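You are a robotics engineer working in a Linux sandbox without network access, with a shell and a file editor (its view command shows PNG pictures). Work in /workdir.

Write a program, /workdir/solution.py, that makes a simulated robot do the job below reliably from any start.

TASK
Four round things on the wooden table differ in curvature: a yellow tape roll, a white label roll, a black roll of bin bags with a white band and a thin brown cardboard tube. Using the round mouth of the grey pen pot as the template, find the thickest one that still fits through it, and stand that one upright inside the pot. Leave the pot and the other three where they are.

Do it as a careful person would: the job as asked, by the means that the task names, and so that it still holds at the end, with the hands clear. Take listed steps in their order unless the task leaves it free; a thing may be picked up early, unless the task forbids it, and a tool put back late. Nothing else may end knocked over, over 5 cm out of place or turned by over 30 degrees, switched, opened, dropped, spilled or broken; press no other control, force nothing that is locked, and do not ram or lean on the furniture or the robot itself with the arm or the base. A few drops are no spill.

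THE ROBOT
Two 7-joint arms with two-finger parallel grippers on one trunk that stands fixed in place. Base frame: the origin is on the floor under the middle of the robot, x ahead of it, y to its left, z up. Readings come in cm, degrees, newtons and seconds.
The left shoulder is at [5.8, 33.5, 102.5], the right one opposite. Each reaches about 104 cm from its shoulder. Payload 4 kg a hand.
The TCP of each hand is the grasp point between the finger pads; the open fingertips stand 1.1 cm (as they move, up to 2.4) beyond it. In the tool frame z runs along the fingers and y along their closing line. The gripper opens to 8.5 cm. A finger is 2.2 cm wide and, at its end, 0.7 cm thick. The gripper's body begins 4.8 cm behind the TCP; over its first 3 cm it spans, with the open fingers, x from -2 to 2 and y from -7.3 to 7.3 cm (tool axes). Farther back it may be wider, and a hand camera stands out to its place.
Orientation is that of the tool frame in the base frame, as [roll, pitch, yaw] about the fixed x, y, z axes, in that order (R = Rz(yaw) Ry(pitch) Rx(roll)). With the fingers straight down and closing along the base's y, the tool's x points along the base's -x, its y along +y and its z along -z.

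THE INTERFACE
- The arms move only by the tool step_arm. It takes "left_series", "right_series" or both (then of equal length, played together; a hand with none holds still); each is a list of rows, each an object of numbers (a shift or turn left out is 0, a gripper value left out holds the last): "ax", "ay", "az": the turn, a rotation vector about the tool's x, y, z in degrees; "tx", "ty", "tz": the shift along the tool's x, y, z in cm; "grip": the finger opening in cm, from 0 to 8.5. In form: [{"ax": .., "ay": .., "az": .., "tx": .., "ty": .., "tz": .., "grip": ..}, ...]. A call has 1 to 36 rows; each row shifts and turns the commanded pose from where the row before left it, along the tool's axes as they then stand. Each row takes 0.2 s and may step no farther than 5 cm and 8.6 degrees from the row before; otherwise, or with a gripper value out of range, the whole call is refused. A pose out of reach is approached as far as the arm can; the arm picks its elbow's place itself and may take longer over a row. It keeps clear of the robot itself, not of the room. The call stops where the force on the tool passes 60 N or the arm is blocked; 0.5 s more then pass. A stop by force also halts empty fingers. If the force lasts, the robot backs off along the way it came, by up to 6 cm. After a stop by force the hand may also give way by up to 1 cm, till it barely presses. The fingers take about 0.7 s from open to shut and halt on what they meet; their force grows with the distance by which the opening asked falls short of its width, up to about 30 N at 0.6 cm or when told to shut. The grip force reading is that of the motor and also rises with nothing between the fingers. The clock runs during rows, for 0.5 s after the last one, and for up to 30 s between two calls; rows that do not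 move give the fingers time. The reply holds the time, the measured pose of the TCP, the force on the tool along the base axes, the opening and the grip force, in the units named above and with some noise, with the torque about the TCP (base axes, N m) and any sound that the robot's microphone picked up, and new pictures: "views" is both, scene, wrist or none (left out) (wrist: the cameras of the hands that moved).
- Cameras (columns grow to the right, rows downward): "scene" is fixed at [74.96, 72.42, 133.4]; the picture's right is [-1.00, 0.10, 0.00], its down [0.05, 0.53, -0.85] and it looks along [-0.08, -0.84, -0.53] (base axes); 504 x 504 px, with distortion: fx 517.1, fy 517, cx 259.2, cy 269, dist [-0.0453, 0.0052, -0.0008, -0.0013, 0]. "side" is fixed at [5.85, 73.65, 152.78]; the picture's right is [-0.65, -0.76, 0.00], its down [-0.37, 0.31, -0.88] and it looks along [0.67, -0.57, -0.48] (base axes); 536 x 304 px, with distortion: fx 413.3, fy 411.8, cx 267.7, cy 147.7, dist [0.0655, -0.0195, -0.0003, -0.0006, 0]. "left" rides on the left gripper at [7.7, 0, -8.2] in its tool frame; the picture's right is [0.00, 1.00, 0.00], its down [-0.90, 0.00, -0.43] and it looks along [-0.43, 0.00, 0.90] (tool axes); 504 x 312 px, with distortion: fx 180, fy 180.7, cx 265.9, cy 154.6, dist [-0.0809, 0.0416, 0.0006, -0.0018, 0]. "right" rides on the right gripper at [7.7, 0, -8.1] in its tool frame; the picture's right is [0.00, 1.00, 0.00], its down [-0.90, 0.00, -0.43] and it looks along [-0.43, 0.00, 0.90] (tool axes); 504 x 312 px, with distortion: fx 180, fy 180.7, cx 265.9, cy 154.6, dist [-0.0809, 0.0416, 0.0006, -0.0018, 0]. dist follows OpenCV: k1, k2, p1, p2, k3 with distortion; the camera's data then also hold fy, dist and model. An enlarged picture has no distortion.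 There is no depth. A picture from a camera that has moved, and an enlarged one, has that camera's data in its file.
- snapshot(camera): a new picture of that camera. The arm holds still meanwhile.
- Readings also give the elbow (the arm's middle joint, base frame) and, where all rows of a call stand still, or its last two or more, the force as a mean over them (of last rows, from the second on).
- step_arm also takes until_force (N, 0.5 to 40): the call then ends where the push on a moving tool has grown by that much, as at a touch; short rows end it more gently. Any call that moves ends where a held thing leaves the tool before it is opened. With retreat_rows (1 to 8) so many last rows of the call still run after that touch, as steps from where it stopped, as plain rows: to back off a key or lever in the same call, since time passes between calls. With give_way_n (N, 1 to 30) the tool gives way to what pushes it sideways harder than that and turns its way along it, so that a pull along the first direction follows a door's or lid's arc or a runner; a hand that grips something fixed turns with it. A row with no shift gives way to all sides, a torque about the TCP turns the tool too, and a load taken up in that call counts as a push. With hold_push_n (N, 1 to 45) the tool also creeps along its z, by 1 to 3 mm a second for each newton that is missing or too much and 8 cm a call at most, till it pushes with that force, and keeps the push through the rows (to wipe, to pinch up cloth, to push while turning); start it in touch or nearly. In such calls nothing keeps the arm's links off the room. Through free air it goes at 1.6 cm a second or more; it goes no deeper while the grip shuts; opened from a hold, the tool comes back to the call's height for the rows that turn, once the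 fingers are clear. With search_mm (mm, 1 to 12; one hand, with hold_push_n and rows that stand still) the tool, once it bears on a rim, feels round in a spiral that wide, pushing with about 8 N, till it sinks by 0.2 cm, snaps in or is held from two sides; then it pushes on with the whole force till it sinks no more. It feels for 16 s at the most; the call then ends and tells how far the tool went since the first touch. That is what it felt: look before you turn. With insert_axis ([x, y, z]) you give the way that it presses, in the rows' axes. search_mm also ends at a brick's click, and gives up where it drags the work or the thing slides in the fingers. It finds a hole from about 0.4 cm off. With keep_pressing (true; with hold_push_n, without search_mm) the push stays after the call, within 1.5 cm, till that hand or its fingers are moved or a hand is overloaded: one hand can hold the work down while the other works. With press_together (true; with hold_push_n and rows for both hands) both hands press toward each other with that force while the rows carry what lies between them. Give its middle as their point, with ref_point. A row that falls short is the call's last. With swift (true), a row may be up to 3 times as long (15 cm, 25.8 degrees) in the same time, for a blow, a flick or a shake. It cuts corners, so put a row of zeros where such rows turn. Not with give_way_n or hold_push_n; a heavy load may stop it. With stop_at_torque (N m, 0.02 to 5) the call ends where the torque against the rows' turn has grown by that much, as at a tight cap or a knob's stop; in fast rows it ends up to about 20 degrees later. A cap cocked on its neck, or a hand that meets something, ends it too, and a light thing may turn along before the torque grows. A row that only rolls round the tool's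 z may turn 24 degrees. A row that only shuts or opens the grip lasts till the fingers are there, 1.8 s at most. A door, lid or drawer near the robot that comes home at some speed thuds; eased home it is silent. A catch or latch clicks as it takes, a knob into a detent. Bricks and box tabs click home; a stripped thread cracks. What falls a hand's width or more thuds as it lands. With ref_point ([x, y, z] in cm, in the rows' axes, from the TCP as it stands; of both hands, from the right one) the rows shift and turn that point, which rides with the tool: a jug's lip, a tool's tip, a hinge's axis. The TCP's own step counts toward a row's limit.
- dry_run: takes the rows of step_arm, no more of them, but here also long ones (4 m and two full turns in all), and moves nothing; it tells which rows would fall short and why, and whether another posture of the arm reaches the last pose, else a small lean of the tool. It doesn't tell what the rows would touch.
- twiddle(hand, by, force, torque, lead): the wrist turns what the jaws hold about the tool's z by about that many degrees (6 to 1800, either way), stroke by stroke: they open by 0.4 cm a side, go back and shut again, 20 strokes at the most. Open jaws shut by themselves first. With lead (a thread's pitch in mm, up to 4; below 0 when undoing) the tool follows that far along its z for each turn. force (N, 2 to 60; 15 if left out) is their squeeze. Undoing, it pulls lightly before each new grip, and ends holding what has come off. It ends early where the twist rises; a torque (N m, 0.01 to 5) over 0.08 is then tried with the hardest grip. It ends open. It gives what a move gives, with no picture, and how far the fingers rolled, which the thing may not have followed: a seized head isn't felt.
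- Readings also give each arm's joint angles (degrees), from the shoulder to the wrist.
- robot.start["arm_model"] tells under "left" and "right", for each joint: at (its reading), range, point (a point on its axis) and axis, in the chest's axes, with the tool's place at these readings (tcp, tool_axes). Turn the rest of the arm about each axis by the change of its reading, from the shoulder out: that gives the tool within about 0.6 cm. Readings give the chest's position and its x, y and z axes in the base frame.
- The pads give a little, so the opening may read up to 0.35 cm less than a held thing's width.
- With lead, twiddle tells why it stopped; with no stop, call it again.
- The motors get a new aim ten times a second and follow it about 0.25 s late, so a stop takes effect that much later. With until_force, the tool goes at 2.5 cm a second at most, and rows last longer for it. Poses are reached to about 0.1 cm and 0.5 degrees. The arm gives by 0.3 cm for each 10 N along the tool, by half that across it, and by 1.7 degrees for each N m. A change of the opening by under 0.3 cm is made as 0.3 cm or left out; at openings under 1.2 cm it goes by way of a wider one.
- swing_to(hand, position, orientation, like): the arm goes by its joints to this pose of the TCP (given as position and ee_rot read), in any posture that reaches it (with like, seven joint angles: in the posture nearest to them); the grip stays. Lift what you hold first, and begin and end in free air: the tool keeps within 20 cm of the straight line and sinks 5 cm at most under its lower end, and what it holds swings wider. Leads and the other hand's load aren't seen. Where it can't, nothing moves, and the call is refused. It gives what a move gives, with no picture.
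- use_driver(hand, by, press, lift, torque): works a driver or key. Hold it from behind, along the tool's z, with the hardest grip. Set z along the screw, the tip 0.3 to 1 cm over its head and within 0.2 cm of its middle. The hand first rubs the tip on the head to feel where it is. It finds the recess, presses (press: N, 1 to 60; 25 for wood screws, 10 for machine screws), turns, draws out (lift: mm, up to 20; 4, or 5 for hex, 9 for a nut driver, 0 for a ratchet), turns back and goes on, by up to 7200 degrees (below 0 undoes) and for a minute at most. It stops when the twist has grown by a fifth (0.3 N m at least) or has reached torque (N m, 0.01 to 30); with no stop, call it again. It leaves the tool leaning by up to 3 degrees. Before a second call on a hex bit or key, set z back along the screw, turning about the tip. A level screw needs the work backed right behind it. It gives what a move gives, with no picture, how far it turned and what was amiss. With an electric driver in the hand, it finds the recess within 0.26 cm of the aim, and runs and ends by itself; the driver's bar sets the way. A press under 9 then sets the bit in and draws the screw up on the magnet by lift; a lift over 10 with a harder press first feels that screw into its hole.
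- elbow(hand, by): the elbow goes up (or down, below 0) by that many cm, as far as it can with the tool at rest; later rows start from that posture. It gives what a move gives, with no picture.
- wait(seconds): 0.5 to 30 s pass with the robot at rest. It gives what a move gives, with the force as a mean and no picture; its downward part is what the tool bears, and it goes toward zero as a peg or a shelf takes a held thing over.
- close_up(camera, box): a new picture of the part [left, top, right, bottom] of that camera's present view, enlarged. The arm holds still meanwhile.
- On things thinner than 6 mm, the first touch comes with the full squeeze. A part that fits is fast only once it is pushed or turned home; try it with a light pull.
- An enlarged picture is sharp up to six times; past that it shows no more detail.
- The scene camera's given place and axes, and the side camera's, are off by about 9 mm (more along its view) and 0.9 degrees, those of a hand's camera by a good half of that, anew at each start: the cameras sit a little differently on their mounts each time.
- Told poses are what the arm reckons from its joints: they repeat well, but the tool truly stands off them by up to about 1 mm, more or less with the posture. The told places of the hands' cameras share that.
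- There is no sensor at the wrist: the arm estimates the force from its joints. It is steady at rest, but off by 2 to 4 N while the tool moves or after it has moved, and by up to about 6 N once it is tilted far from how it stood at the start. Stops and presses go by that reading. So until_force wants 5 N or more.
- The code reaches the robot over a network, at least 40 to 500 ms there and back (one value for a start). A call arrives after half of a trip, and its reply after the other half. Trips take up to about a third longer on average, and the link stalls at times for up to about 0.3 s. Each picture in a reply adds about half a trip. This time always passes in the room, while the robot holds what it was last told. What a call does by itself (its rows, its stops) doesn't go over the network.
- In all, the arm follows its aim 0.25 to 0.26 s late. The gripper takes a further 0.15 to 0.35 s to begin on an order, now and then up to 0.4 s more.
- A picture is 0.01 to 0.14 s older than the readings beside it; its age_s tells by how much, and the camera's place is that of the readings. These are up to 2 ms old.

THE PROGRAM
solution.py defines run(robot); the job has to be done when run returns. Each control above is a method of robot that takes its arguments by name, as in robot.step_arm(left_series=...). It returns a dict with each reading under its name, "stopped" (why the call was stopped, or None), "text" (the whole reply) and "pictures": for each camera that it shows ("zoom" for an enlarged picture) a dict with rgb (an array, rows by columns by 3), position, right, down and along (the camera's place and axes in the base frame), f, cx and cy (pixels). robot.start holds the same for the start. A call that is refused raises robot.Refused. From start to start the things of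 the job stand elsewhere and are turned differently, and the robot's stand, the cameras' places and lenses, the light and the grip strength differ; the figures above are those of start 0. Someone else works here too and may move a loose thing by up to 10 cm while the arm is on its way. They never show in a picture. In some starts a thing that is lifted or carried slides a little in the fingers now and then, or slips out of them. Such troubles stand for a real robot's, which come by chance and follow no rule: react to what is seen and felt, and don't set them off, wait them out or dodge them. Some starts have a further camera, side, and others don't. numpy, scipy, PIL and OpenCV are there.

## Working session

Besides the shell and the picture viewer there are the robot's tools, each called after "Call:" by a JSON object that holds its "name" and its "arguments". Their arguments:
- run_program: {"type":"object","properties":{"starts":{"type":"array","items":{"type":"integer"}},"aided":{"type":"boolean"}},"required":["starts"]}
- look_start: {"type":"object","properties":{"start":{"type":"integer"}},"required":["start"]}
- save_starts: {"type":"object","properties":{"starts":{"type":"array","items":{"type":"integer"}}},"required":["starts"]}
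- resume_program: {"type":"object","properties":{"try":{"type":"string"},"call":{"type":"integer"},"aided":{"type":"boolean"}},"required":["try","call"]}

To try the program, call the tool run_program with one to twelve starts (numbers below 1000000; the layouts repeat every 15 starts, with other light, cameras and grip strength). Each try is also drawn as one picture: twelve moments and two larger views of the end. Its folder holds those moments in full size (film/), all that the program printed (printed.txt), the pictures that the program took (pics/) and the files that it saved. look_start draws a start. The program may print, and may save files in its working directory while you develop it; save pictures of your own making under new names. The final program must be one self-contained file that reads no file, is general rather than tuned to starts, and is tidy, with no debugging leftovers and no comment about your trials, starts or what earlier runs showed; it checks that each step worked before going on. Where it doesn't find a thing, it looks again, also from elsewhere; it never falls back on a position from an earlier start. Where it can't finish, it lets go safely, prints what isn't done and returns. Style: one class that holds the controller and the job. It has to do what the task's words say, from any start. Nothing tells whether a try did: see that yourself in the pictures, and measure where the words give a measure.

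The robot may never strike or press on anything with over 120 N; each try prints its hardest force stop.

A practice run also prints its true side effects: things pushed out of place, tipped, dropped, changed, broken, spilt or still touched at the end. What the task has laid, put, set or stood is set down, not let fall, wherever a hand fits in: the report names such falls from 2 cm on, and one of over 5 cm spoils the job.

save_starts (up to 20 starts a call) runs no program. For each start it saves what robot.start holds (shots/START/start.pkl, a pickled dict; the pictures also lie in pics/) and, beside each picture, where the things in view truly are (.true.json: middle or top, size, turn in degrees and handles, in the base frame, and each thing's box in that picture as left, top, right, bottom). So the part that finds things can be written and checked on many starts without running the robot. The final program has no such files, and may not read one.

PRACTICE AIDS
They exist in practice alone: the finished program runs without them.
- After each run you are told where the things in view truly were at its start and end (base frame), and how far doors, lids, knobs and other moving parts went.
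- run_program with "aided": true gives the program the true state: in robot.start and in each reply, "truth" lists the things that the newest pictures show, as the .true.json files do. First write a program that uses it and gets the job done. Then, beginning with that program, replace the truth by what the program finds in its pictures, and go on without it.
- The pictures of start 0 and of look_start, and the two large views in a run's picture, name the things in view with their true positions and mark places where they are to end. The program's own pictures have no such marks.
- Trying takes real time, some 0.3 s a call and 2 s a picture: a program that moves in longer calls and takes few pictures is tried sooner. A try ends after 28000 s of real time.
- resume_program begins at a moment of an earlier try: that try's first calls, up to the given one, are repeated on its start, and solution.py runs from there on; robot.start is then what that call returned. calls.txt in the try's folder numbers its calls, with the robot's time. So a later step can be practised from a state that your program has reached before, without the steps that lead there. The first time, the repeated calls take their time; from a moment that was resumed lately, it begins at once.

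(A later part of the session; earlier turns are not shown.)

View /workdir/dev/m_scenea.png

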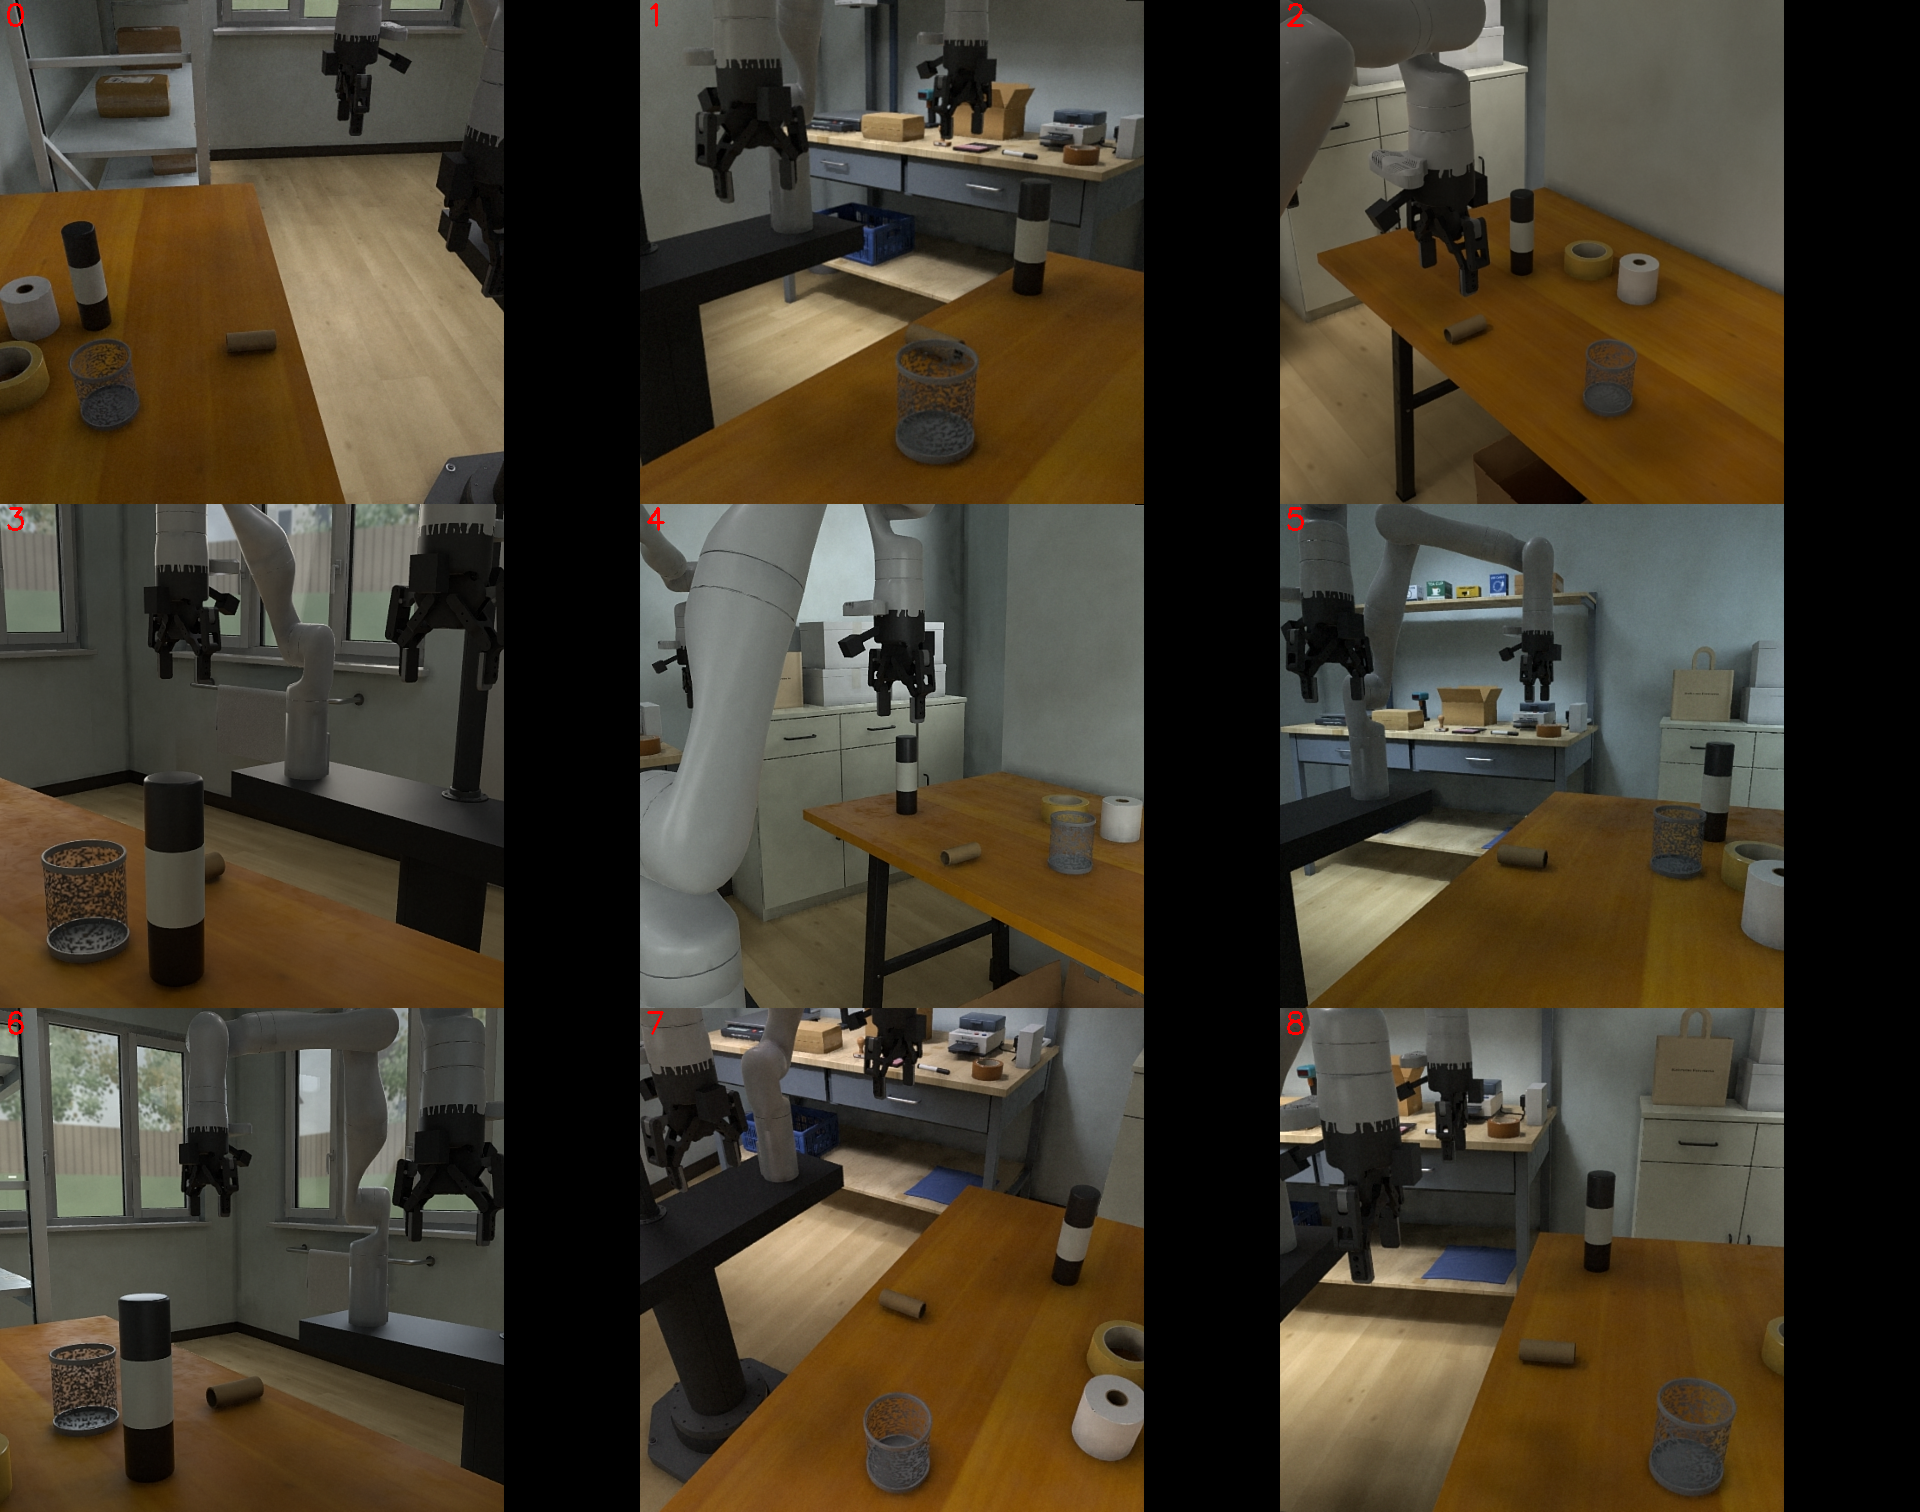

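View /workdir/dev/m_sceneb.png

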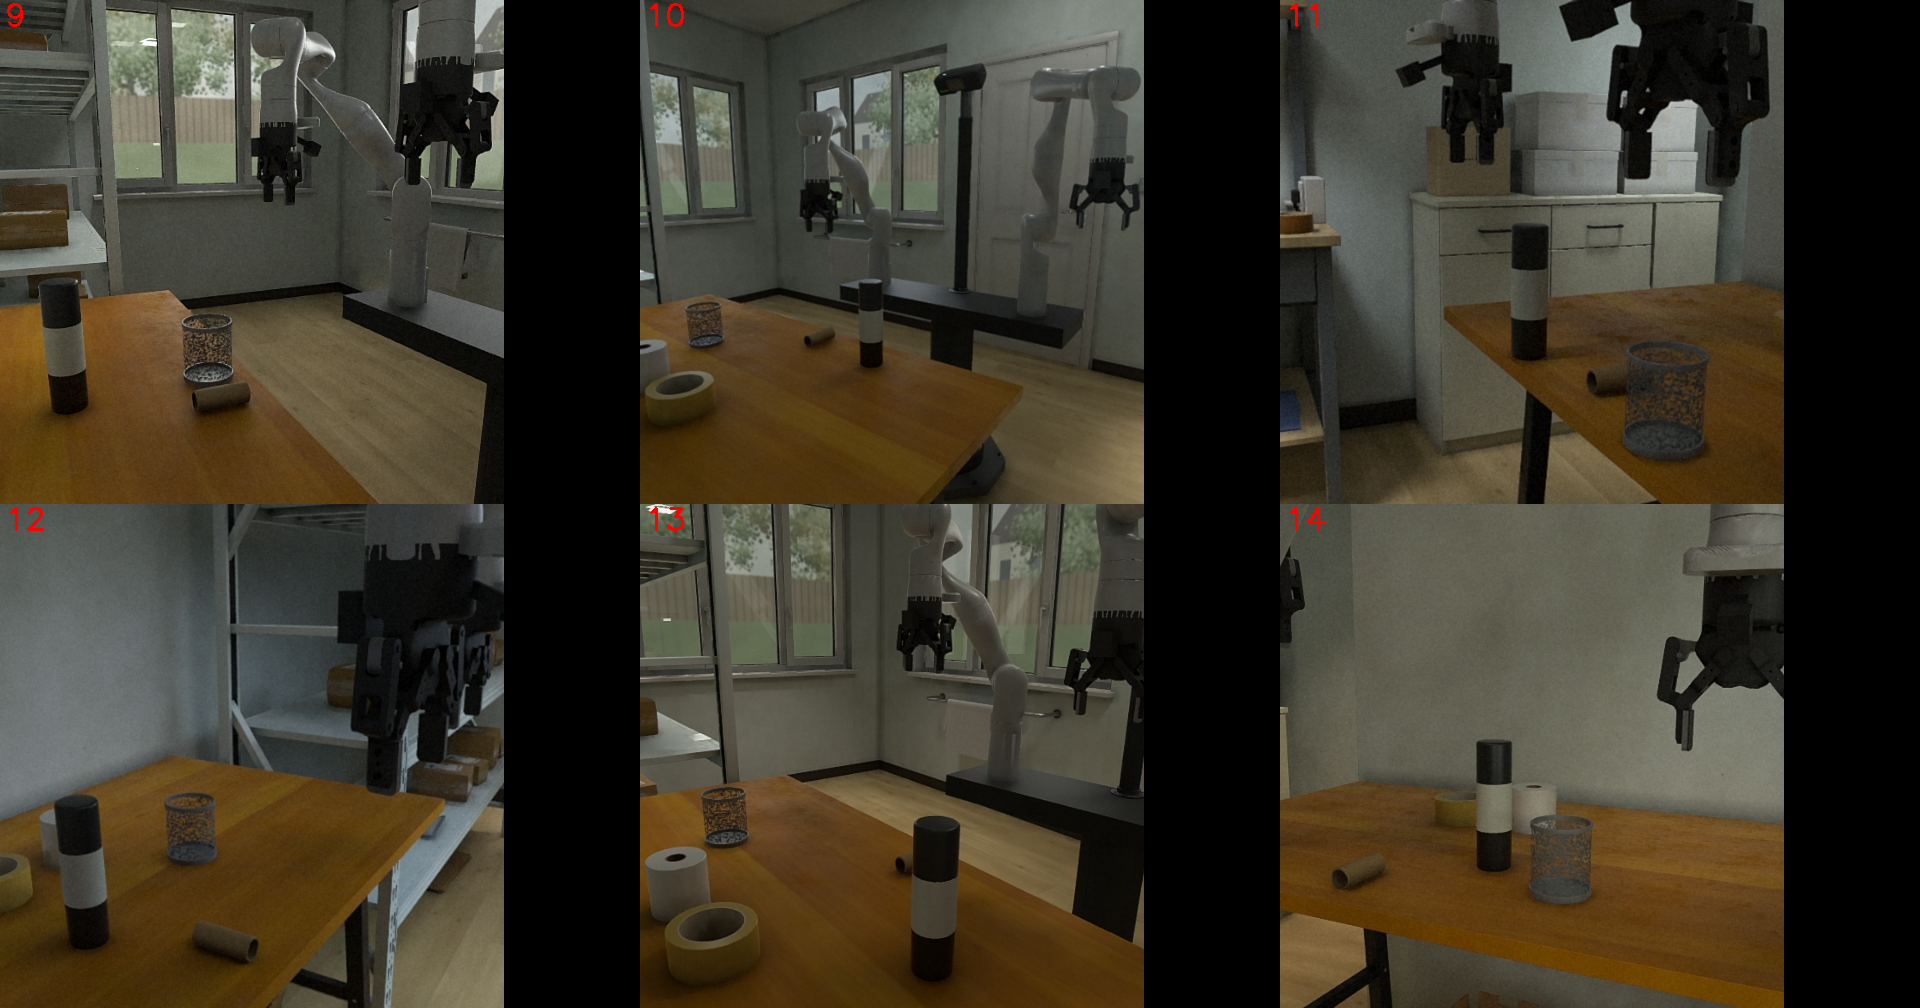

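View /workdir/dev/m_left.png

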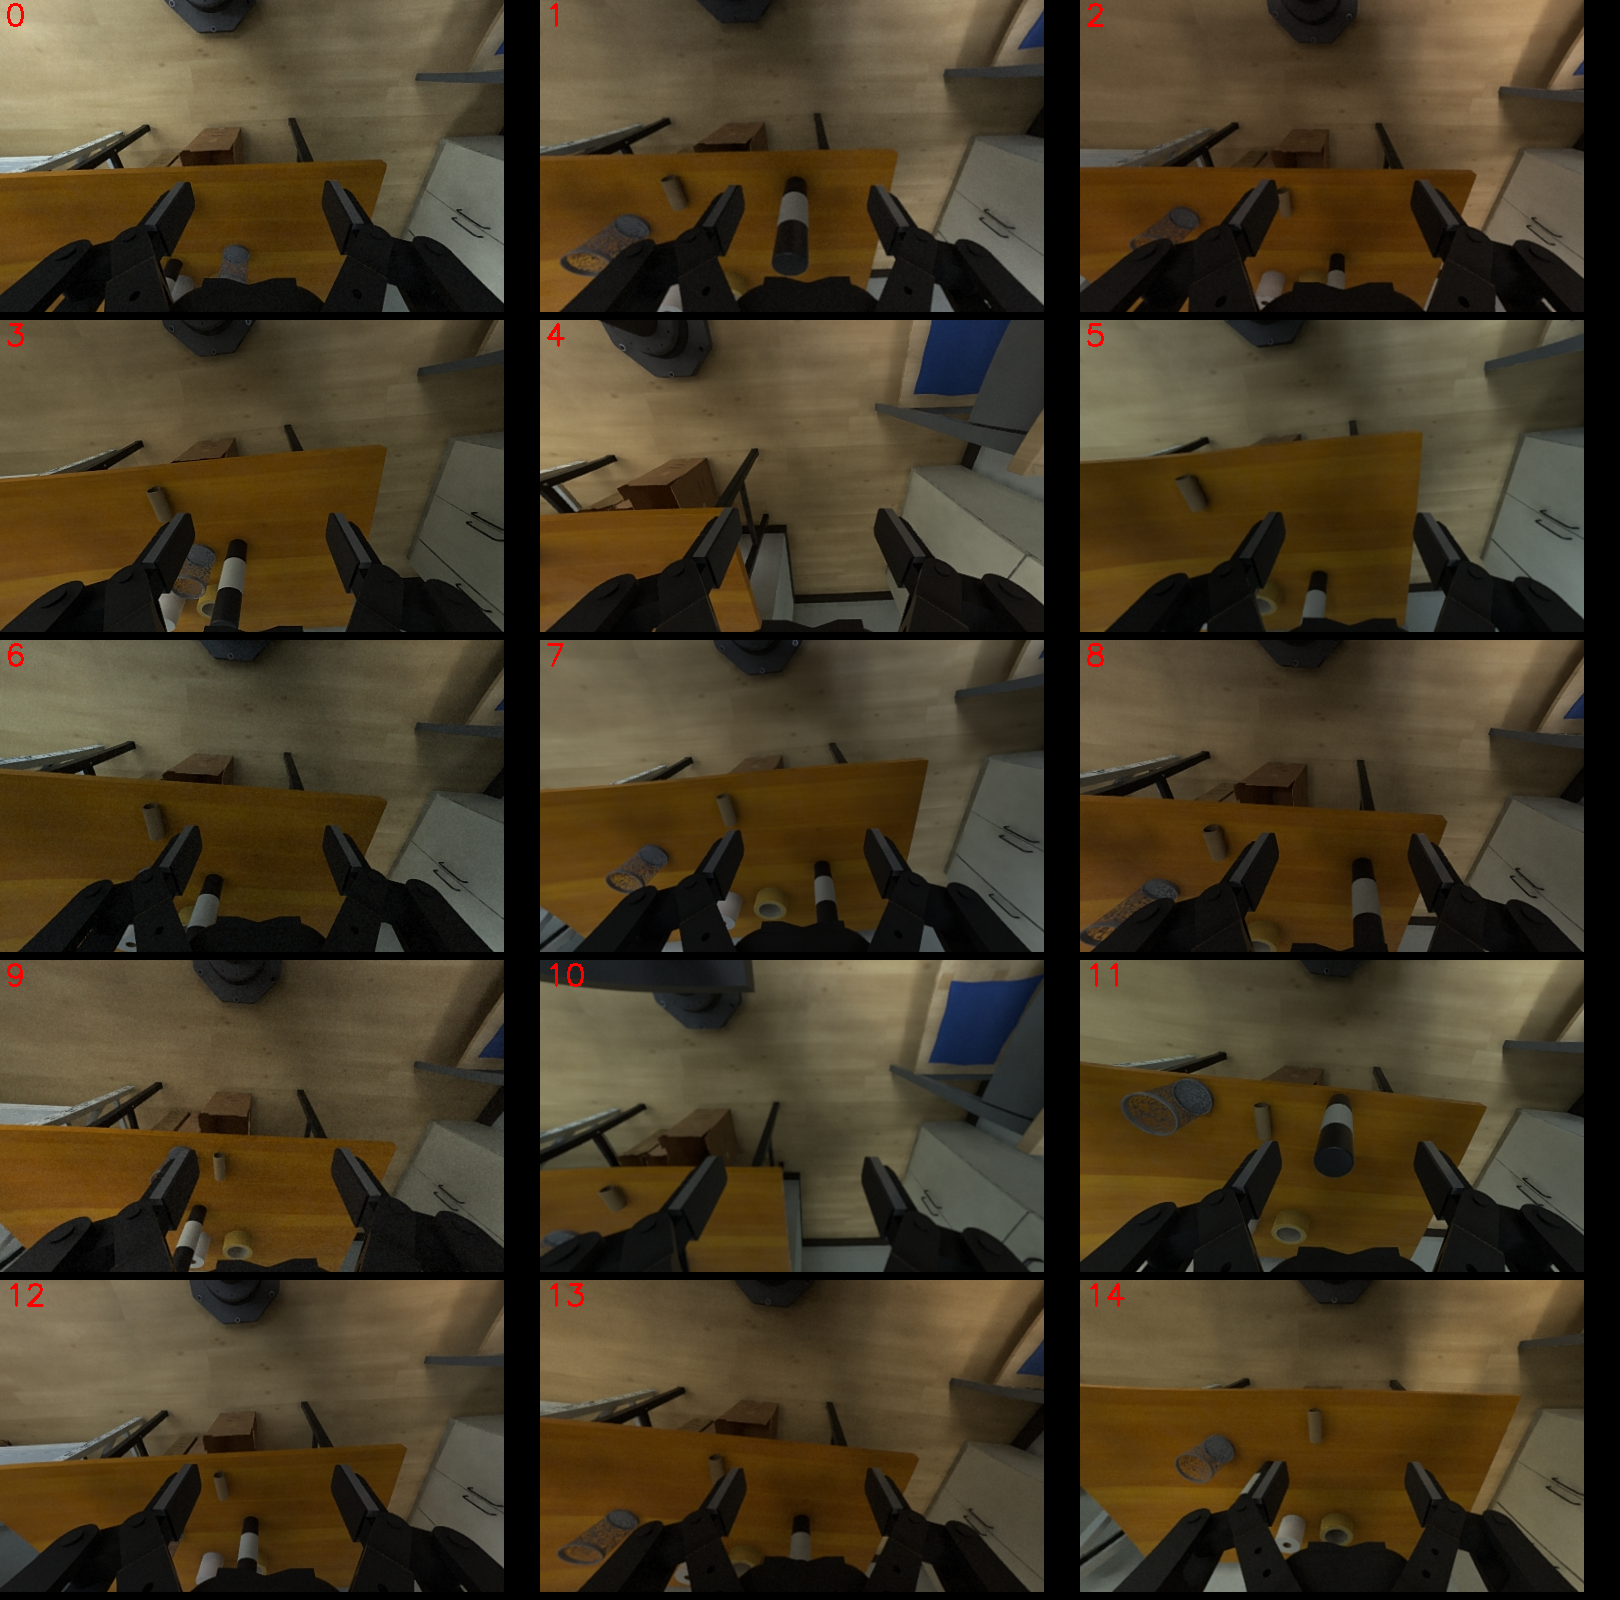

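```bash
cd /workdir; python3 - <<'E'
import json,glob,pickle
for i in range(15):
    d={}
    for f in glob.glob(f'shots/{i}/pics/*.true.json'):
        for t in json.load(open(f))['things']:
            t.pop('box',None); d[t['name']]=t
    print(i)
    for k in sorted(d): print('   ',d[k])
    s=pickle.load(open(f'shots/{i}/start.pkl','rb'))
    print('   ',list(s['pictures']), s['pictures']['left']['f'], s['pictures']['left']['rgb'].shape, s['left_ee_rot'],s['right_ee_rot'])
E
```

```text
0
    {'name': 'empty roll core', 'centre': [70.5, 5.1, 77.0], 'size': [3.1, 3.1, 8.0], 'yaw': -88.0, 'tilt': 90, 'foot_top_z': [75.2, 78.7]}
    {'name': 'pen pot', 'top': [91.7, 16.6, 75.8], 'size': [5.5, 5.5], 'yaw': 88.0}
    {'name': 'roll of bin bags', 'centre': [97.1, -4.0, 84.9], 'size': [5.2, 5.2, 19.0], 'yaw': 26.0, 'tilt': 0, 'foot_top_z': [75.4, 94.4]}
    ['scene', 'right', 'left', 'side'] 180.0 (312, 504, 3) [-179.9, 0.0, 180.0] [-180.0, 0.0, 179.8]
1
    {'name': 'empty roll core', 'centre': [70.2, 4.0, 77.0], 'size': [3.1, 3.1, 8.0], 'yaw': -88.0, 'tilt': 90, 'foot_top_z': [75.2, 78.7]}
    {'name': 'pen pot', 'centre': [82.0, -11.3, 80.3], 'size': [8.0, 8.0, 9.8], 'yaw': 46.0, 'tilt': 0, 'foot_top_z': [75.4, 85.2]}
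    {'name': 'roll of bin bags', 'centre': [68.8, 31.9, 84.9], 'size': [5.2, 5.2, 19.0], 'yaw': -42.0, 'tilt': 0, 'foot_top_z': [75.4, 94.4]}
    ['scene', 'right', 'left', 'side'] 180.0 (312, 504, 3) [180.0, 0.0, -180.0] [-180.0, 0.0, 180.0]
2
    {'name': 'empty roll core', 'centre': [67.6, 0.7, 77.0], 'size': [3.1, 3.1, 8.0], 'yaw': -90.0, 'tilt': 90, 'foot_top_z': [75.2, 78.7]}
    {'name': 'pen pot', 'centre': [74.8, -30.5, 80.3], 'size': [8.0, 8.0, 9.8], 'yaw': -40.0, 'tilt': 0, 'foot_top_z': [75.4, 85.2]}
    {'name': 'roll of bin bags', 'centre': [92.3, 14.1, 84.9], 'size': [5.2, 5.2, 19.0], 'yaw': 142.0, 'tilt': 0, 'foot_top_z': [75.4, 94.4]}
    ['scene', 'right', 'left', 'side'] 180.0 (312, 504, 3) [180.0, 0.1, 180.0] [-180.0, 0.1, 180.0]
3
    {'name': 'empty roll core', 'centre': [62.8, 3.4, 77.0], 'size': [3.1, 3.1, 8.0], 'yaw': -85.0, 'tilt': 90, 'foot_top_z': [75.2, 78.7]}
    {'name': 'pen pot', 'centre': [80.4, 9.5, 80.3], 'size': [8.0, 8.0, 9.8], 'yaw': -174.0, 'tilt': 0, 'foot_top_z': [75.4, 85.2]}
    {'name': 'roll of bin bags', 'centre': [76.9, 20.1, 84.9], 'size': [5.2, 5.2, 19.0], 'yaw': 173.0, 'tilt': 0, 'foot_top_z': [75.4, 94.4]}
    ['scene', 'right', 'left', 'side'] 180.0 (312, 504, 3) [-180.0, 0.0, 180.0] [-180.0, 0.0, 179.9]
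4
    {'name': 'empty roll core', 'centre': [65.1, 1.2, 77.0], 'size': [3.1, 3.1, 8.0], 'yaw': -87.0, 'tilt': 90, 'foot_top_z': [75.2, 78.7]}
    {'name': 'pen pot', 'centre': [80.3, -12.6, 80.3], 'size': [8.0, 8.0, 9.8], 'yaw': 96.0, 'tilt': 0, 'foot_top_z': [75.4, 85.2]}
    {'name': 'roll of bin bags', 'centre': [74.6, 34.0, 84.9], 'size': [5.2, 5.2, 19.0], 'yaw': -80.0, 'tilt': 0, 'foot_top_z': [75.4, 94.4]}
    ['scene', 'right', 'left', 'side'] 180.0 (312, 504, 3) [180.0, 0.0, 180.0] [-180.0, 0.0, 180.0]
5
    {'name': 'empty roll core', 'centre': [64.7, 5.4, 77.0], 'size': [3.1, 3.1, 8.0], 'yaw': -85.0, 'tilt': 90, 'foot_top_z': [75.2, 78.7]}
    {'name': 'pen pot', 'top': [88.5, 13.9, 75.8], 'size': [5.5, 5.5], 'yaw': -128.0}
    {'name': 'roll of bin bags', 'centre': [93.6, 31.7, 84.9], 'size': [5.2, 5.2, 19.0], 'yaw': 121.0, 'tilt': 0, 'foot_top_z': [75.4, 94.4]}
    ['scene', 'right', 'left', 'side'] 180.0 (312, 504, 3) [180.0, 0.0, -180.0] [180.0, 0.0, -180.0]
6
    {'name': 'empty roll core', 'centre': [66.4, -9.7, 77.0], 'size': [3.1, 3.1, 8.0], 'yaw': -95.0, 'tilt': 90, 'foot_top_z': [75.2, 78.7]}
    {'name': 'pen pot', 'centre': [85.9, -16.2, 80.3], 'size': [8.0, 8.0, 9.8], 'yaw': 157.0, 'tilt': 0, 'foot_top_z': [75.4, 85.2]}
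    {'name': 'roll of bin bags', 'centre': [86.4, 0.6, 84.9], 'size': [5.2, 5.2, 19.0], 'yaw': -95.0, 'tilt': 0, 'foot_top_z': [75.4, 94.4]}
    ['scene', 'right', 'left', 'side'] 180.0 (312, 504, 3) [180.0, 0.1, -179.9] [180.0, 0.1, 180.0]
7
    {'name': 'empty roll core', 'centre': [63.7, 3.8, 77.0], 'size': [3.1, 3.1, 8.0], 'yaw': -85.0, 'tilt': 90, 'foot_top_z': [75.2, 78.7]}
    {'name': 'pen pot', 'top': [80.2, -22.4, 75.8], 'size': [5.5, 5.5], 'yaw': -166.0}
    {'name': 'roll of bin bags', 'centre': [84.8, 28.8, 84.9], 'size': [5.2, 5.2, 19.0], 'yaw': 130.0, 'tilt': 0, 'foot_top_z': [75.4, 94.4]}
    ['scene', 'right', 'left', 'side'] 180.0 (312, 504, 3) [-180.0, 0.0, -179.8] [179.9, 0.0, 180.0]
8
    {'name': 'empty roll core', 'centre': [68.1, -6.0, 77.0], 'size': [3.1, 3.1, 8.0], 'yaw': -93.0, 'tilt': 90, 'foot_top_z': [75.2, 78.7]}
    {'name': 'pen pot', 'centre': [85.2, -26.4, 80.3], 'size': [8.0, 8.0, 9.8], 'yaw': 165.0, 'tilt': 0, 'foot_top_z': [75.4, 85.2]}
    {'name': 'roll of bin bags', 'centre': [75.5, 26.7, 84.9], 'size': [5.2, 5.2, 19.0], 'yaw': 161.0, 'tilt': 0, 'foot_top_z': [75.4, 94.4]}
    ['scene', 'right', 'left', 'side'] 180.0 (312, 504, 3) [180.0, 0.1, 180.0] [179.9, 0.0, -179.9]
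9
    {'name': 'empty roll core', 'centre': [71.2, -0.2, 77.0], 'size': [3.1, 3.1, 8.0], 'yaw': -94.0, 'tilt': 90, 'foot_top_z': [75.2, 78.7]}
    {'name': 'pen pot', 'centre': [69.2, -10.4, 80.3], 'size': [8.0, 8.0, 9.8], 'yaw': -166.0, 'tilt': 0, 'foot_top_z': [75.4, 85.2]}
    {'name': 'roll of bin bags', 'centre': [91.1, -9.7, 84.9], 'size': [5.2, 5.2, 19.0], 'yaw': 178.0, 'tilt': 0, 'foot_top_z': [75.4, 94.4]}
    ['scene', 'right', 'left', 'side'] 180.0 (312, 504, 3) [179.9, 0.0, -180.0] [179.9, 0.1, 179.9]
10
    {'name': 'empty roll core', 'centre': [68.8, 0.2, 77.0], 'size': [3.1, 3.1, 8.0], 'yaw': -89.0, 'tilt': 90, 'foot_top_z': [75.2, 78.7]}
    {'name': 'pen pot', 'centre': [87.1, -22.2, 80.3], 'size': [8.0, 8.0, 9.8], 'yaw': -90.0, 'tilt': 0, 'foot_top_z': [75.4, 85.2]}
    {'name': 'roll of bin bags', 'centre': [70.5, 19.1, 84.9], 'size': [5.2, 5.2, 19.0], 'yaw': 50.0, 'tilt': 0, 'foot_top_z': [75.4, 94.4]}
    ['scene', 'right', 'left', 'side'] 180.0 (312, 504, 3) [180.0, 0.0, -180.0] [-180.0, 0.0, 180.0]
11
    {'name': 'empty roll core', 'centre': [65.6, -11.5, 77.0], 'size': [3.1, 3.1, 8.0], 'yaw': -96.0, 'tilt': 90, 'foot_top_z': [75.2, 78.7]}
    {'name': 'pen pot', 'centre': [60.2, -26.3, 80.3], 'size': [8.0, 8.0, 9.8], 'yaw': -138.0, 'tilt': 0, 'foot_top_z': [75.4, 85.2]}
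    {'name': 'roll of bin bags', 'centre': [62.1, 5.7, 84.9], 'size': [5.2, 5.2, 19.0], 'yaw': -93.0, 'tilt': 0, 'foot_top_z': [75.4, 94.4]}
    ['scene', 'right', 'left', 'side'] 180.0 (312, 504, 3) [180.0, 0.0, -180.0] [-180.0, 0.2, -180.0]
12
    {'name': 'empty roll core', 'centre': [69.8, 4.3, 77.0], 'size': [3.1, 3.1, 8.0], 'yaw': -86.0, 'tilt': 90, 'foot_top_z': [75.2, 78.7]}
    {'name': 'pen pot', 'top': [91.9, -15.7, 75.8], 'size': [5.5, 5.5], 'yaw': 132.0}
    {'name': 'roll of bin bags', 'centre': [85.9, 11.8, 84.9], 'size': [5.2, 5.2, 19.0], 'yaw': 27.0, 'tilt': 0, 'foot_top_z': [75.4, 94.4]}
    ['scene', 'right', 'left', 'side'] 180.0 (312, 504, 3) [-179.9, 0.0, -180.0] [180.0, 0.1, -180.0]
13
    {'name': 'empty roll core', 'centre': [70.7, -5.9, 77.0], 'size': [3.1, 3.1, 8.0], 'yaw': -96.0, 'tilt': 90, 'foot_top_z': [75.2, 78.7]}
    {'name': 'pen pot', 'top': [89.7, -39.3, 75.8], 'size': [5.5, 5.5], 'yaw': 96.0}
    {'name': 'roll of bin bags', 'centre': [89.8, 14.8, 84.9], 'size': [5.2, 5.2, 19.0], 'yaw': -163.0, 'tilt': 0, 'foot_top_z': [75.4, 94.4]}
    ['scene', 'right', 'left', 'side'] 180.0 (312, 504, 3) [180.0, 0.1, 179.9] [180.0, 0.1, 179.9]
14
    {'name': 'empty roll core', 'centre': [63.0, -1.7, 77.0], 'size': [3.1, 3.1, 8.0], 'yaw': -91.0, 'tilt': 90, 'foot_top_z': [75.2, 78.7]}
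    {'name': 'pen pot', 'centre': [70.3, -28.8, 80.3], 'size': [8.0, 8.0, 9.8], 'yaw': 48.0, 'tilt': 0, 'foot_top_z': [75.4, 85.2]}
    {'name': 'roll of bin bags', 'centre': [76.6, -15.8, 84.9], 'size': [5.2, 5.2, 19.0], 'yaw': 114.0, 'tilt': 0, 'foot_top_z': [75.4, 94.4]}
    ['scene', 'right', 'left', 'side'] 180.0 (312, 504, 3) [-180.0, 0.0, 180.0] [-180.0, 0.0, -180.0]
```

```bash
cd /workdir; cat > solution.py <<'E'
import numpy as np, pickle
from scipy.spatial.transform import Rotation as Rot

def frame(heading, pitch):
    h, p = np.radians([heading, pitch])
    z = np.array([np.cos(h)*np.cos(p), np.sin(h)*np.cos(p), -np.sin(p)])
    x = np.array([np.cos(h)*np.sin(p), np.sin(h)*np.sin(p), np.cos(p)])
    return np.column_stack([x, np.cross(z, x), z])
SH = {'left': np.array([5.8, 33.5, 102.5]), 'right': np.array([5.8, -33.5, 102.5])}

class Job:
    def __init__(s, robot):
        s.robot = robot; s.last = robot.start; s.truth = {}; s.log = []
        s.note(robot.start, 'start')
    def note(s, r, tag=''):
        s.last = {**s.last, **r}
        for t in r.get('truth') or []:
            s.truth[t['name']] = t
        s.log.append((tag, r))
        return r
    def pose(s, h):
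        return np.array(s.last[h+'_position']), Rot.from_euler('xyz', s.last[h+'_ee_rot'], degrees=True).as_matrix()
    def rows(s, a, b, n):
        rv = Rot.from_matrix(a[1].T @ b[1]).as_rotvec()
        u = np.linspace(0, 1, n+1); u = 0.5*u + 0.5*(3*u*u-2*u**3)
        out = []
        for i in range(n):
            R = a[1] @ Rot.from_rotvec(rv*u[i]).as_matrix()
            t = R.T @ (b[0]-a[0]) * (u[i+1]-u[i]); w = np.degrees(rv)*(u[i+1]-u[i])
            out.append(dict(tx=t[0], ty=t[1], tz=t[2], ax=w[0], ay=w[1], az=w[2]))
        return [{k: float(v) for k, v in r.items()} for r in out]
    def move(s, goals, step=3.5, tag='', **kw):
        n = 2
        for h, g in goals.items():
            a = s.pose(h)
            n = max(n, int(np.ceil(1.25*np.linalg.norm(g[0]-a[0])/step)), int(np.ceil(1.25*np.degrees(Rot.from_matrix(a[1].T@g[1]).magnitude())/8)))
        n = min(n, 36)
        r = s.note(s.robot.step_arm(**{h+'_series': s.rows(s.pose(h), g, n) for h, g in goals.items()}, **kw), tag)
        for h, g in goals.items():
            a = s.pose(h)
            print(tag, h, 't', r['t'], 'err', np.round(a[0]-g[0], 2), round(np.degrees(Rot.from_matrix(a[1].T@g[1]).magnitude()), 2), r['stopped'], r[h+'_joint angles'], r[h+'_elbow'], r[h+'_contact_force'], r[h+'_width'])
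        for t in r.get('truth') or []: print('    ', t)
        return r
    def zoom(s, cam, pic, P, half, tag):
        d = np.array(P)-pic['position']; z = d@pic['along']
        u = pic['cx']+pic['f']*(d@pic['right'])/z; v = pic['cy']+pic['f']*(d@pic['down'])/z; k = half*pic['f']/z
        H, W = pic['rgb'].shape[:2]
        try:
            r = s.note(s.robot.close_up(camera=cam, box=[int(max(0, u-k)), int(max(0, v-k)), int(min(W, u+k)), int(min(H, v+k))]), tag)
            print(tag, [u-k, v-k, u+k, v+k], {a: (b.shape if a == 'rgb' else b) for a, b in r['pictures']['zoom'].items()}, list(r))
        except s.robot.Refused as e:
            print('refused', e)
    def run(s):
        up = {}
        for h in SH:
            p, R = s.pose(h); up[h] = (np.array([p[0], p[1], 114.]), R)
        s.move(up, tag='up')
        rows = {}
        for h in SH:
            m = s.robot.start['arm_model'][h]
            sign = np.sign(np.array(m['axis'][6]) @ np.array(m['tool_axes'])[:, 2])
            rows[h+'_series'] = [dict(az=float(-np.sign(m['at'][6])*sign*18))]*10
        r = s.note(s.robot.step_arm(**rows), 'roll'); print(r['text'])
        r = s.move({h: (np.array([45., np.sign(SH[h][1])*24, 118]), frame(-np.sign(SH[h][1])*15, 47)) for h in SH}, tag='survey', views='both')
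        print(r['text']); print(r.get('truth'))
        pics = r['pictures']
        for h in SH:
            s.zoom(h, pics[h], (s.truth['pen pot'].get('centre') or s.truth['pen pot']['top'])[:2]+[80], 11, 'zoom pot')
        roll = np.array(s.truth['roll of bin bags']['centre']); pot = np.array(s.truth['pen pot'].get('centre') or s.truth['pen pot']['top'])
        h = min(SH, key=lambda h: max(np.linalg.norm((q-SH[h])[:2]) for q in (roll, pot)))
        o = 'left' if h == 'right' else 'right'
        far = max(np.linalg.norm((q-SH[h])[:2]) for q in (roll, pot))
        pitch = 20 if far > 92 else 30
        def at(q, z, back=0):
            d = (q-SH[h])[:2]; d = d/np.linalg.norm(d)
            return np.array([*(q[:2]-back*d), z]), frame(np.degrees(np.arctan2(d[1], d[0])), pitch)
        s.move({h: at(roll, 104, 16)}, tag='above', views='wrist')
        roll = np.array(s.truth['roll of bin bags']['centre'])
        s.move({h: at(roll, 93, 9)}, tag='pre', views='both')
        roll = np.array(s.truth['roll of bin bags']['centre'])
        s.move({h: at(roll, 91)}, step=2, tag='in', views='wrist')
        r = s.note(s.robot.step_arm(**{h+'_series': [dict(grip=0.)]}, views='wrist'), 'grip'); print(r['text'])
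        s.move({h: at(roll, 104)}, step=2.5, tag='lift', views='both')
        pot = np.array(s.truth['pen pot'].get('centre') or s.truth['pen pot']['top'])
        s.move({h: at(pot, 104)}, step=2.5, tag='carry', views='both')
        s.note(s.robot.snapshot(camera=o), 'observer')
        pot = np.array(s.truth['pen pot'].get('centre') or s.truth['pen pot']['top'])
        s.move({h: at(pot, 103)}, tag='align')
        r = s.move({h: at(pot, 90.5)}, step=1, tag='down', until_force=6, views='both'); print(r['text'])
        r = s.note(s.robot.step_arm(**{h+'_series': [dict(grip=8.5)]}), 'open')
        s.move({h: at(pot, 95, 9)}, step=2, tag='back')
        s.move({h: at(pot, 108, 18)}, tag='away', views='both')
        pickle.dump(s.log, open('log.pkl', 'wb'))

def run(robot):
    Job(robot).run()
E
```

```text
(no output)
```

Call:
{"name": "run_program", "arguments": {"starts": [0], "aided": true}}

```text
start 0: the program ran to its end; ended at 41 s after 17 calls; force stops 0; side effects: none; picture: runs/002_start0/film.png
truly, at the start (base frame, cm): roll of bin bags middle [97.1, -4.0, 84.9], turned 26.0 degrees; pen pot top [91.7, 16.6, 75.8], turned 88.0 degrees; empty roll core middle [70.5, 5.1, 77.0], turned -88.0 degrees
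truly, at the end (base frame, cm): roll of bin bags middle [91.7, 16.4, 85.3], turned 37.0 degrees; pen pot top [91.7, 16.6, 75.8], turned 88.0 degrees; pen pot middle [91.7, 16.6, 80.3], turned 88.0 degrees; empty roll core middle [70.5, 5.1, 77.0], turned -88.0 degrees
, 83.4]}
t: 35.4
left_position: [91.77, 16.5, 91.3]
left_ee_rot: [180.0, -70.1, -11.0]
left_contact_force: [-2.3, 1.9, -2.8]
left_ft_torque: [-0.01, -0.27, -0.14]
left_width: 5.13
left_grip_force: 29.2
left_joint angles: [34.9, 67.7, 49.6, 77.4, -154.1, 33.5, 115.0]
left_elbow: [38.48, 11.32, 117.99]
right_position: [45.0, -24.04, 118.0]
right_ee_rot: [179.7, -43.0, 15.7]
right_contact_force: [0.2, -0.1, -0.6]
right_ft_torque: [-0.02, -0.11, 0.03]
right_width: 8.53
right_grip_force: 0.0
right_joint angles: [51.9, -21.1, 25.4, 111.6, 21.3, 46.0, -18.0]
right_elbow: [-2.7, -45.1, 141.8]
left joints allow a turn about the tool's z of: [170.0, -340.0]
chest position: [0.0, 0.0, 102.47]
chest axes: [[1.0, 0.0, 0.0], [0.0, 1.0, 0.0], [0.0, 0.0, 1.0]]
stops so far: 1
stopped in row 16 (left hand): the force on the tool changed by as much as was asked; the commanded pose now lies on the row's line, as far along as the tool got
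back left t 38.9 err [ 0.03 -0.05  0.04] 0.24 None [41.8, 58.3, 53.4, 98.5, -155.5, 43.3, 121.1] [33.4, 9.52, 124.19] [0.7, 2.2, -4.1] 8.53
     {'name': 'roll of bin bags', 'centre': [91.7, 16.4, 85.3], 'size': [5.2, 5.2, 19.0], 'yaw': 37.0, 'tilt': 0, 'foot_top_z': [75.8, 94.8]}
     {'name': 'pen pot', 'top': [91.7, 16.6, 75.8], 'size': [5.5, 5.5], 'yaw': 88.0}
     {'name': 'pen pot', 'centre': [91.7, 16.6, 80.3], 'size': [8.0, 8.0, 9.8], 'yaw': 88.0, 'tilt': 0, 'foot_top_z': [75.4, 85.2]}
     {'name': 'empty roll core', 'centre': [70.5, 5.1, 77.0], 'size': [3.1, 3.1, 8.0], 'yaw': -88.0, 'tilt': 90, 'foot_top_z': [75.2, 78.7]}
     {'name': 'packing tape roll', 'centre': [107.3, 11.1, 77.8], 'size': [10.8, 10.8, 4.8], 'yaw': -88.0, 'tilt': 0, 'foot_top_z': [75.4, 80.2]}
     {'name': 'label roll', 'centre': [107.7, -3.9, 79.4], 'size': [8.2, 8.2, 8.0], 'yaw': -88.0, 'tilt': 0, 'foot_top_z': [75.4, 83.4]}
away left t 40.7 err [ 0.05  0.03 -0.07] 0.33 None [49.9, 34.6, 58.5, 110.7, -140.0, 35.5, 121.6] [22.31, 14.89, 136.79] [-1.4, 4.7, -3.4] 8.53
     {'name': 'roll of bin bags', 'centre': [91.7, 16.4, 85.3], 'size': [5.2, 5.2, 19.0], 'yaw': 37.0, 'tilt': 0, 'foot_top_z': [75.8, 94.8]}
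     {'name': 'pen pot', 'top': [91.7, 16.6, 75.8], 'size': [5.5, 5.5], 'yaw': 88.0}
     {'name': 'pen pot', 'centre': [91.7, 16.6, 80.3], 'size': [8.0, 8.0, 9.8], 'yaw': 88.0, 'tilt': 0, 'foot_top_z': [75.4, 85.2]}
     {'name': 'empty roll core', 'centre': [70.5, 5.1, 77.0], 'size': [3.1, 3.1, 8.0], 'yaw': -88.0, 'tilt': 90, 'foot_top_z': [75.2, 78.7]}
```

```bash
cd /workdir; ls runs runs/002_start0 runs/002_start0/pics; cat runs/002_start0/calls.txt | cut -c1-200; grep -v "^     {" runs/002_start0/printed.txt | grep -E "^(up|survey|zoom|above|pre|in|lift|carry|align|down|refused)" | cut -c1-900
```

```text
runs:
002_start0

runs/002_start0:
calls.txt
film
film.png
log.pkl
pics
printed.txt
solution.py

runs/002_start0/pics:
000_left.json
000_left.png
000_right.json
000_right.png
000_scene.json
000_scene.png
000_side.json
000_side.png
003_left.json
003_left.png
003_right.json
003_right.png
003_scene.json
003_scene.png
004_zoom.json
004_zoom.png
005_zoom.json
005_zoom.png
006_left.json
006_left.png
008_left.json
008_left.png
008_scene.json
008_scene.png
009_left.json
009_left.png
010_left.json
010_left.png
011_left.json
011_left.png
011_scene.json
011_scene.png
012_left.json
012_left.png
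012_scene.json
012_scene.png
013_right.json
013_right.png
015_left.json
015_left.png
015_scene.json
015_scene.png
018_left.json
018_left.png
018_scene.json
018_scene.png
1 1.4 s step_arm
2 4.9 s step_arm
3 7.1 s step_arm
4 7.6 s close_up
5 7.8 s close_up
6 14.2 s step_arm
7 16.7 s step_arm
8 19.5 s step_arm
9 21.5 s step_arm
10 24.3 s step_arm
11 27.8 s step_arm
12 28.1 s snapshot
13 29.4 s step_arm
14 35.4 s step_arm
15 36.8 s step_arm
16 38.9 s step_arm
17 40.7 s step_arm
up left t 1.4 err [-0.07 -0.01  0.08] 0.1 None [-22.7, 21.8, -51.6, 70.1, 17.0, 95.6, 155.0] [19.71, 39.6, 141.69] [-1.9, 0.6, 0.5] 8.53
up right t 1.4 err [-0.03  0.05  0.02] 0.17 None [-13.1, 29.8, -57.3, 61.8, 25.2, 99.9, 144.1] [25.71, -38.4, 139.19] [0.5, 1.0, -0.3] 8.53
survey left t 7.1 err [0.03 0.01 0.07] 0.25 None [63.7, -23.6, 31.0, 111.7, 30.1, 48.9, -27.0] [-0.79, 48.09, 141.2] [-2.5, 1.5, -1.8] 8.53
survey right t 7.1 err [-0.01 -0.04 -0.01] 0.55 None [51.9, -21.1, 25.4, 111.7, 21.4, 45.8, -18.1] [-2.7, -45.1, 141.8] [0.6, 0.9, 0.1] 8.53
zoom pot [np.float64(218.9351085608166), np.float64(35.2301968646348), np.float64(283.4852194720886), np.float64(99.78030777590683)] {'position': array([ 45.07,  23.99, 129.31]), 'right': array([-2.603e-01, -9.655e-01, -4.000e-04]), 'down': array([-0.9203,  0.2482, -0.3026]), 'along': array([ 0.2923, -0.0785, -0.9531]), 'f': 836.1, 'cx': 325.0, 'cy': 571.6, 'age_s': 0.042, 'rgb': (313, 504, 3)} ['stopped', 'text', '4.65 times; it has an f, cx and cy of its own', 'truth', 'pictures']
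zoom pot [np.float64(158.5383375457843), np.float64(15.172295648031895), np.float64(220.74681092738334), np.float64(77.38076902963094)] {'position': array([ 45.06, -24.06, 129.17]), 'right': array([ 0.2659, -0.964 ,  0.0049]), 'down': array([-0.9186, -0.255 , -0.302 ]), 'along': array([ 0.2924,  0.0758, -0.9533]), 'f': 853.6, 'cx': 627.5, 'cy': 685.8, 'age_s': 0.022, 'rgb': (313, 504, 3)} ['stopped', 'text', '4.74 times; it has an f, cx and cy of its own', 'truth', 'pictures']
above left t 14.2 err [ 0.01  0.02 -0.27] 0.51 None [48.1, 49.3, 47.7, 86.2, -137.0, 29.0, 110.6] [28.1, 9.48, 129.6] [-2.6, 1.6, -2.9] 8.53
pre left t 16.7 err [-0.02 -0.02  0.13] 0.48 None [43.9, 66.6, 47.3, 72.2, -149.8, 29.2, 112.5] [34.5, 6.61, 118.8] [-2.3, 2.1, -1.0] 8.53
in left t 19.5 err [-0.02  0.04 -0.14] 0.39 None [31.0, 75.6, 31.8, 40.7, -122.9, 12.1, 94.7] [41.31, 12.49, 112.6] [-1.2, 5.5, -1.8] 8.53
lift left t 24.3 err [ 0.01  0.01 -5.72] 3.23 stopped in row 7 (left hand): the arm was blocked; the commanded pose is now the measured one [31.7, 71.0, 39.7, 35.4, -76.7, 18.6, 43.1] [40.29, 12.61, 115.81] [-0.2, 0.5, -4.1] 5.13
carry left t 27.8 err [-0.08  0.08  2.55] 1.65 None [31.0, 50.8, 41.4, 74.1, -129.7, 22.9, 103.9] [34.49, 16.7, 128.79] [-1.1, 2.0, -7.5] 5.13
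align left t 29.4 err [-0.03 -0.02 -0.15] 0.42 None [31.7, 53.8, 42.8, 74.7, -132.2, 24.0, 105.3] [35.49, 15.58, 126.98] [-1.8, 2.5, -3.8] 5.13
down left t 35.4 err [ 0.07 -0.1   0.8 ] 0.16 stopped in row 16 (left hand): the force on the tool changed by as much as was asked; the commanded pose now lies on the row's line, as far along as the tool got [34.9, 67.7, 49.6, 77.4, -154.1, 33.5, 115.0] [38.48, 11.32, 117.99] [-2.3, 1.9, -2.8] 5.13
```

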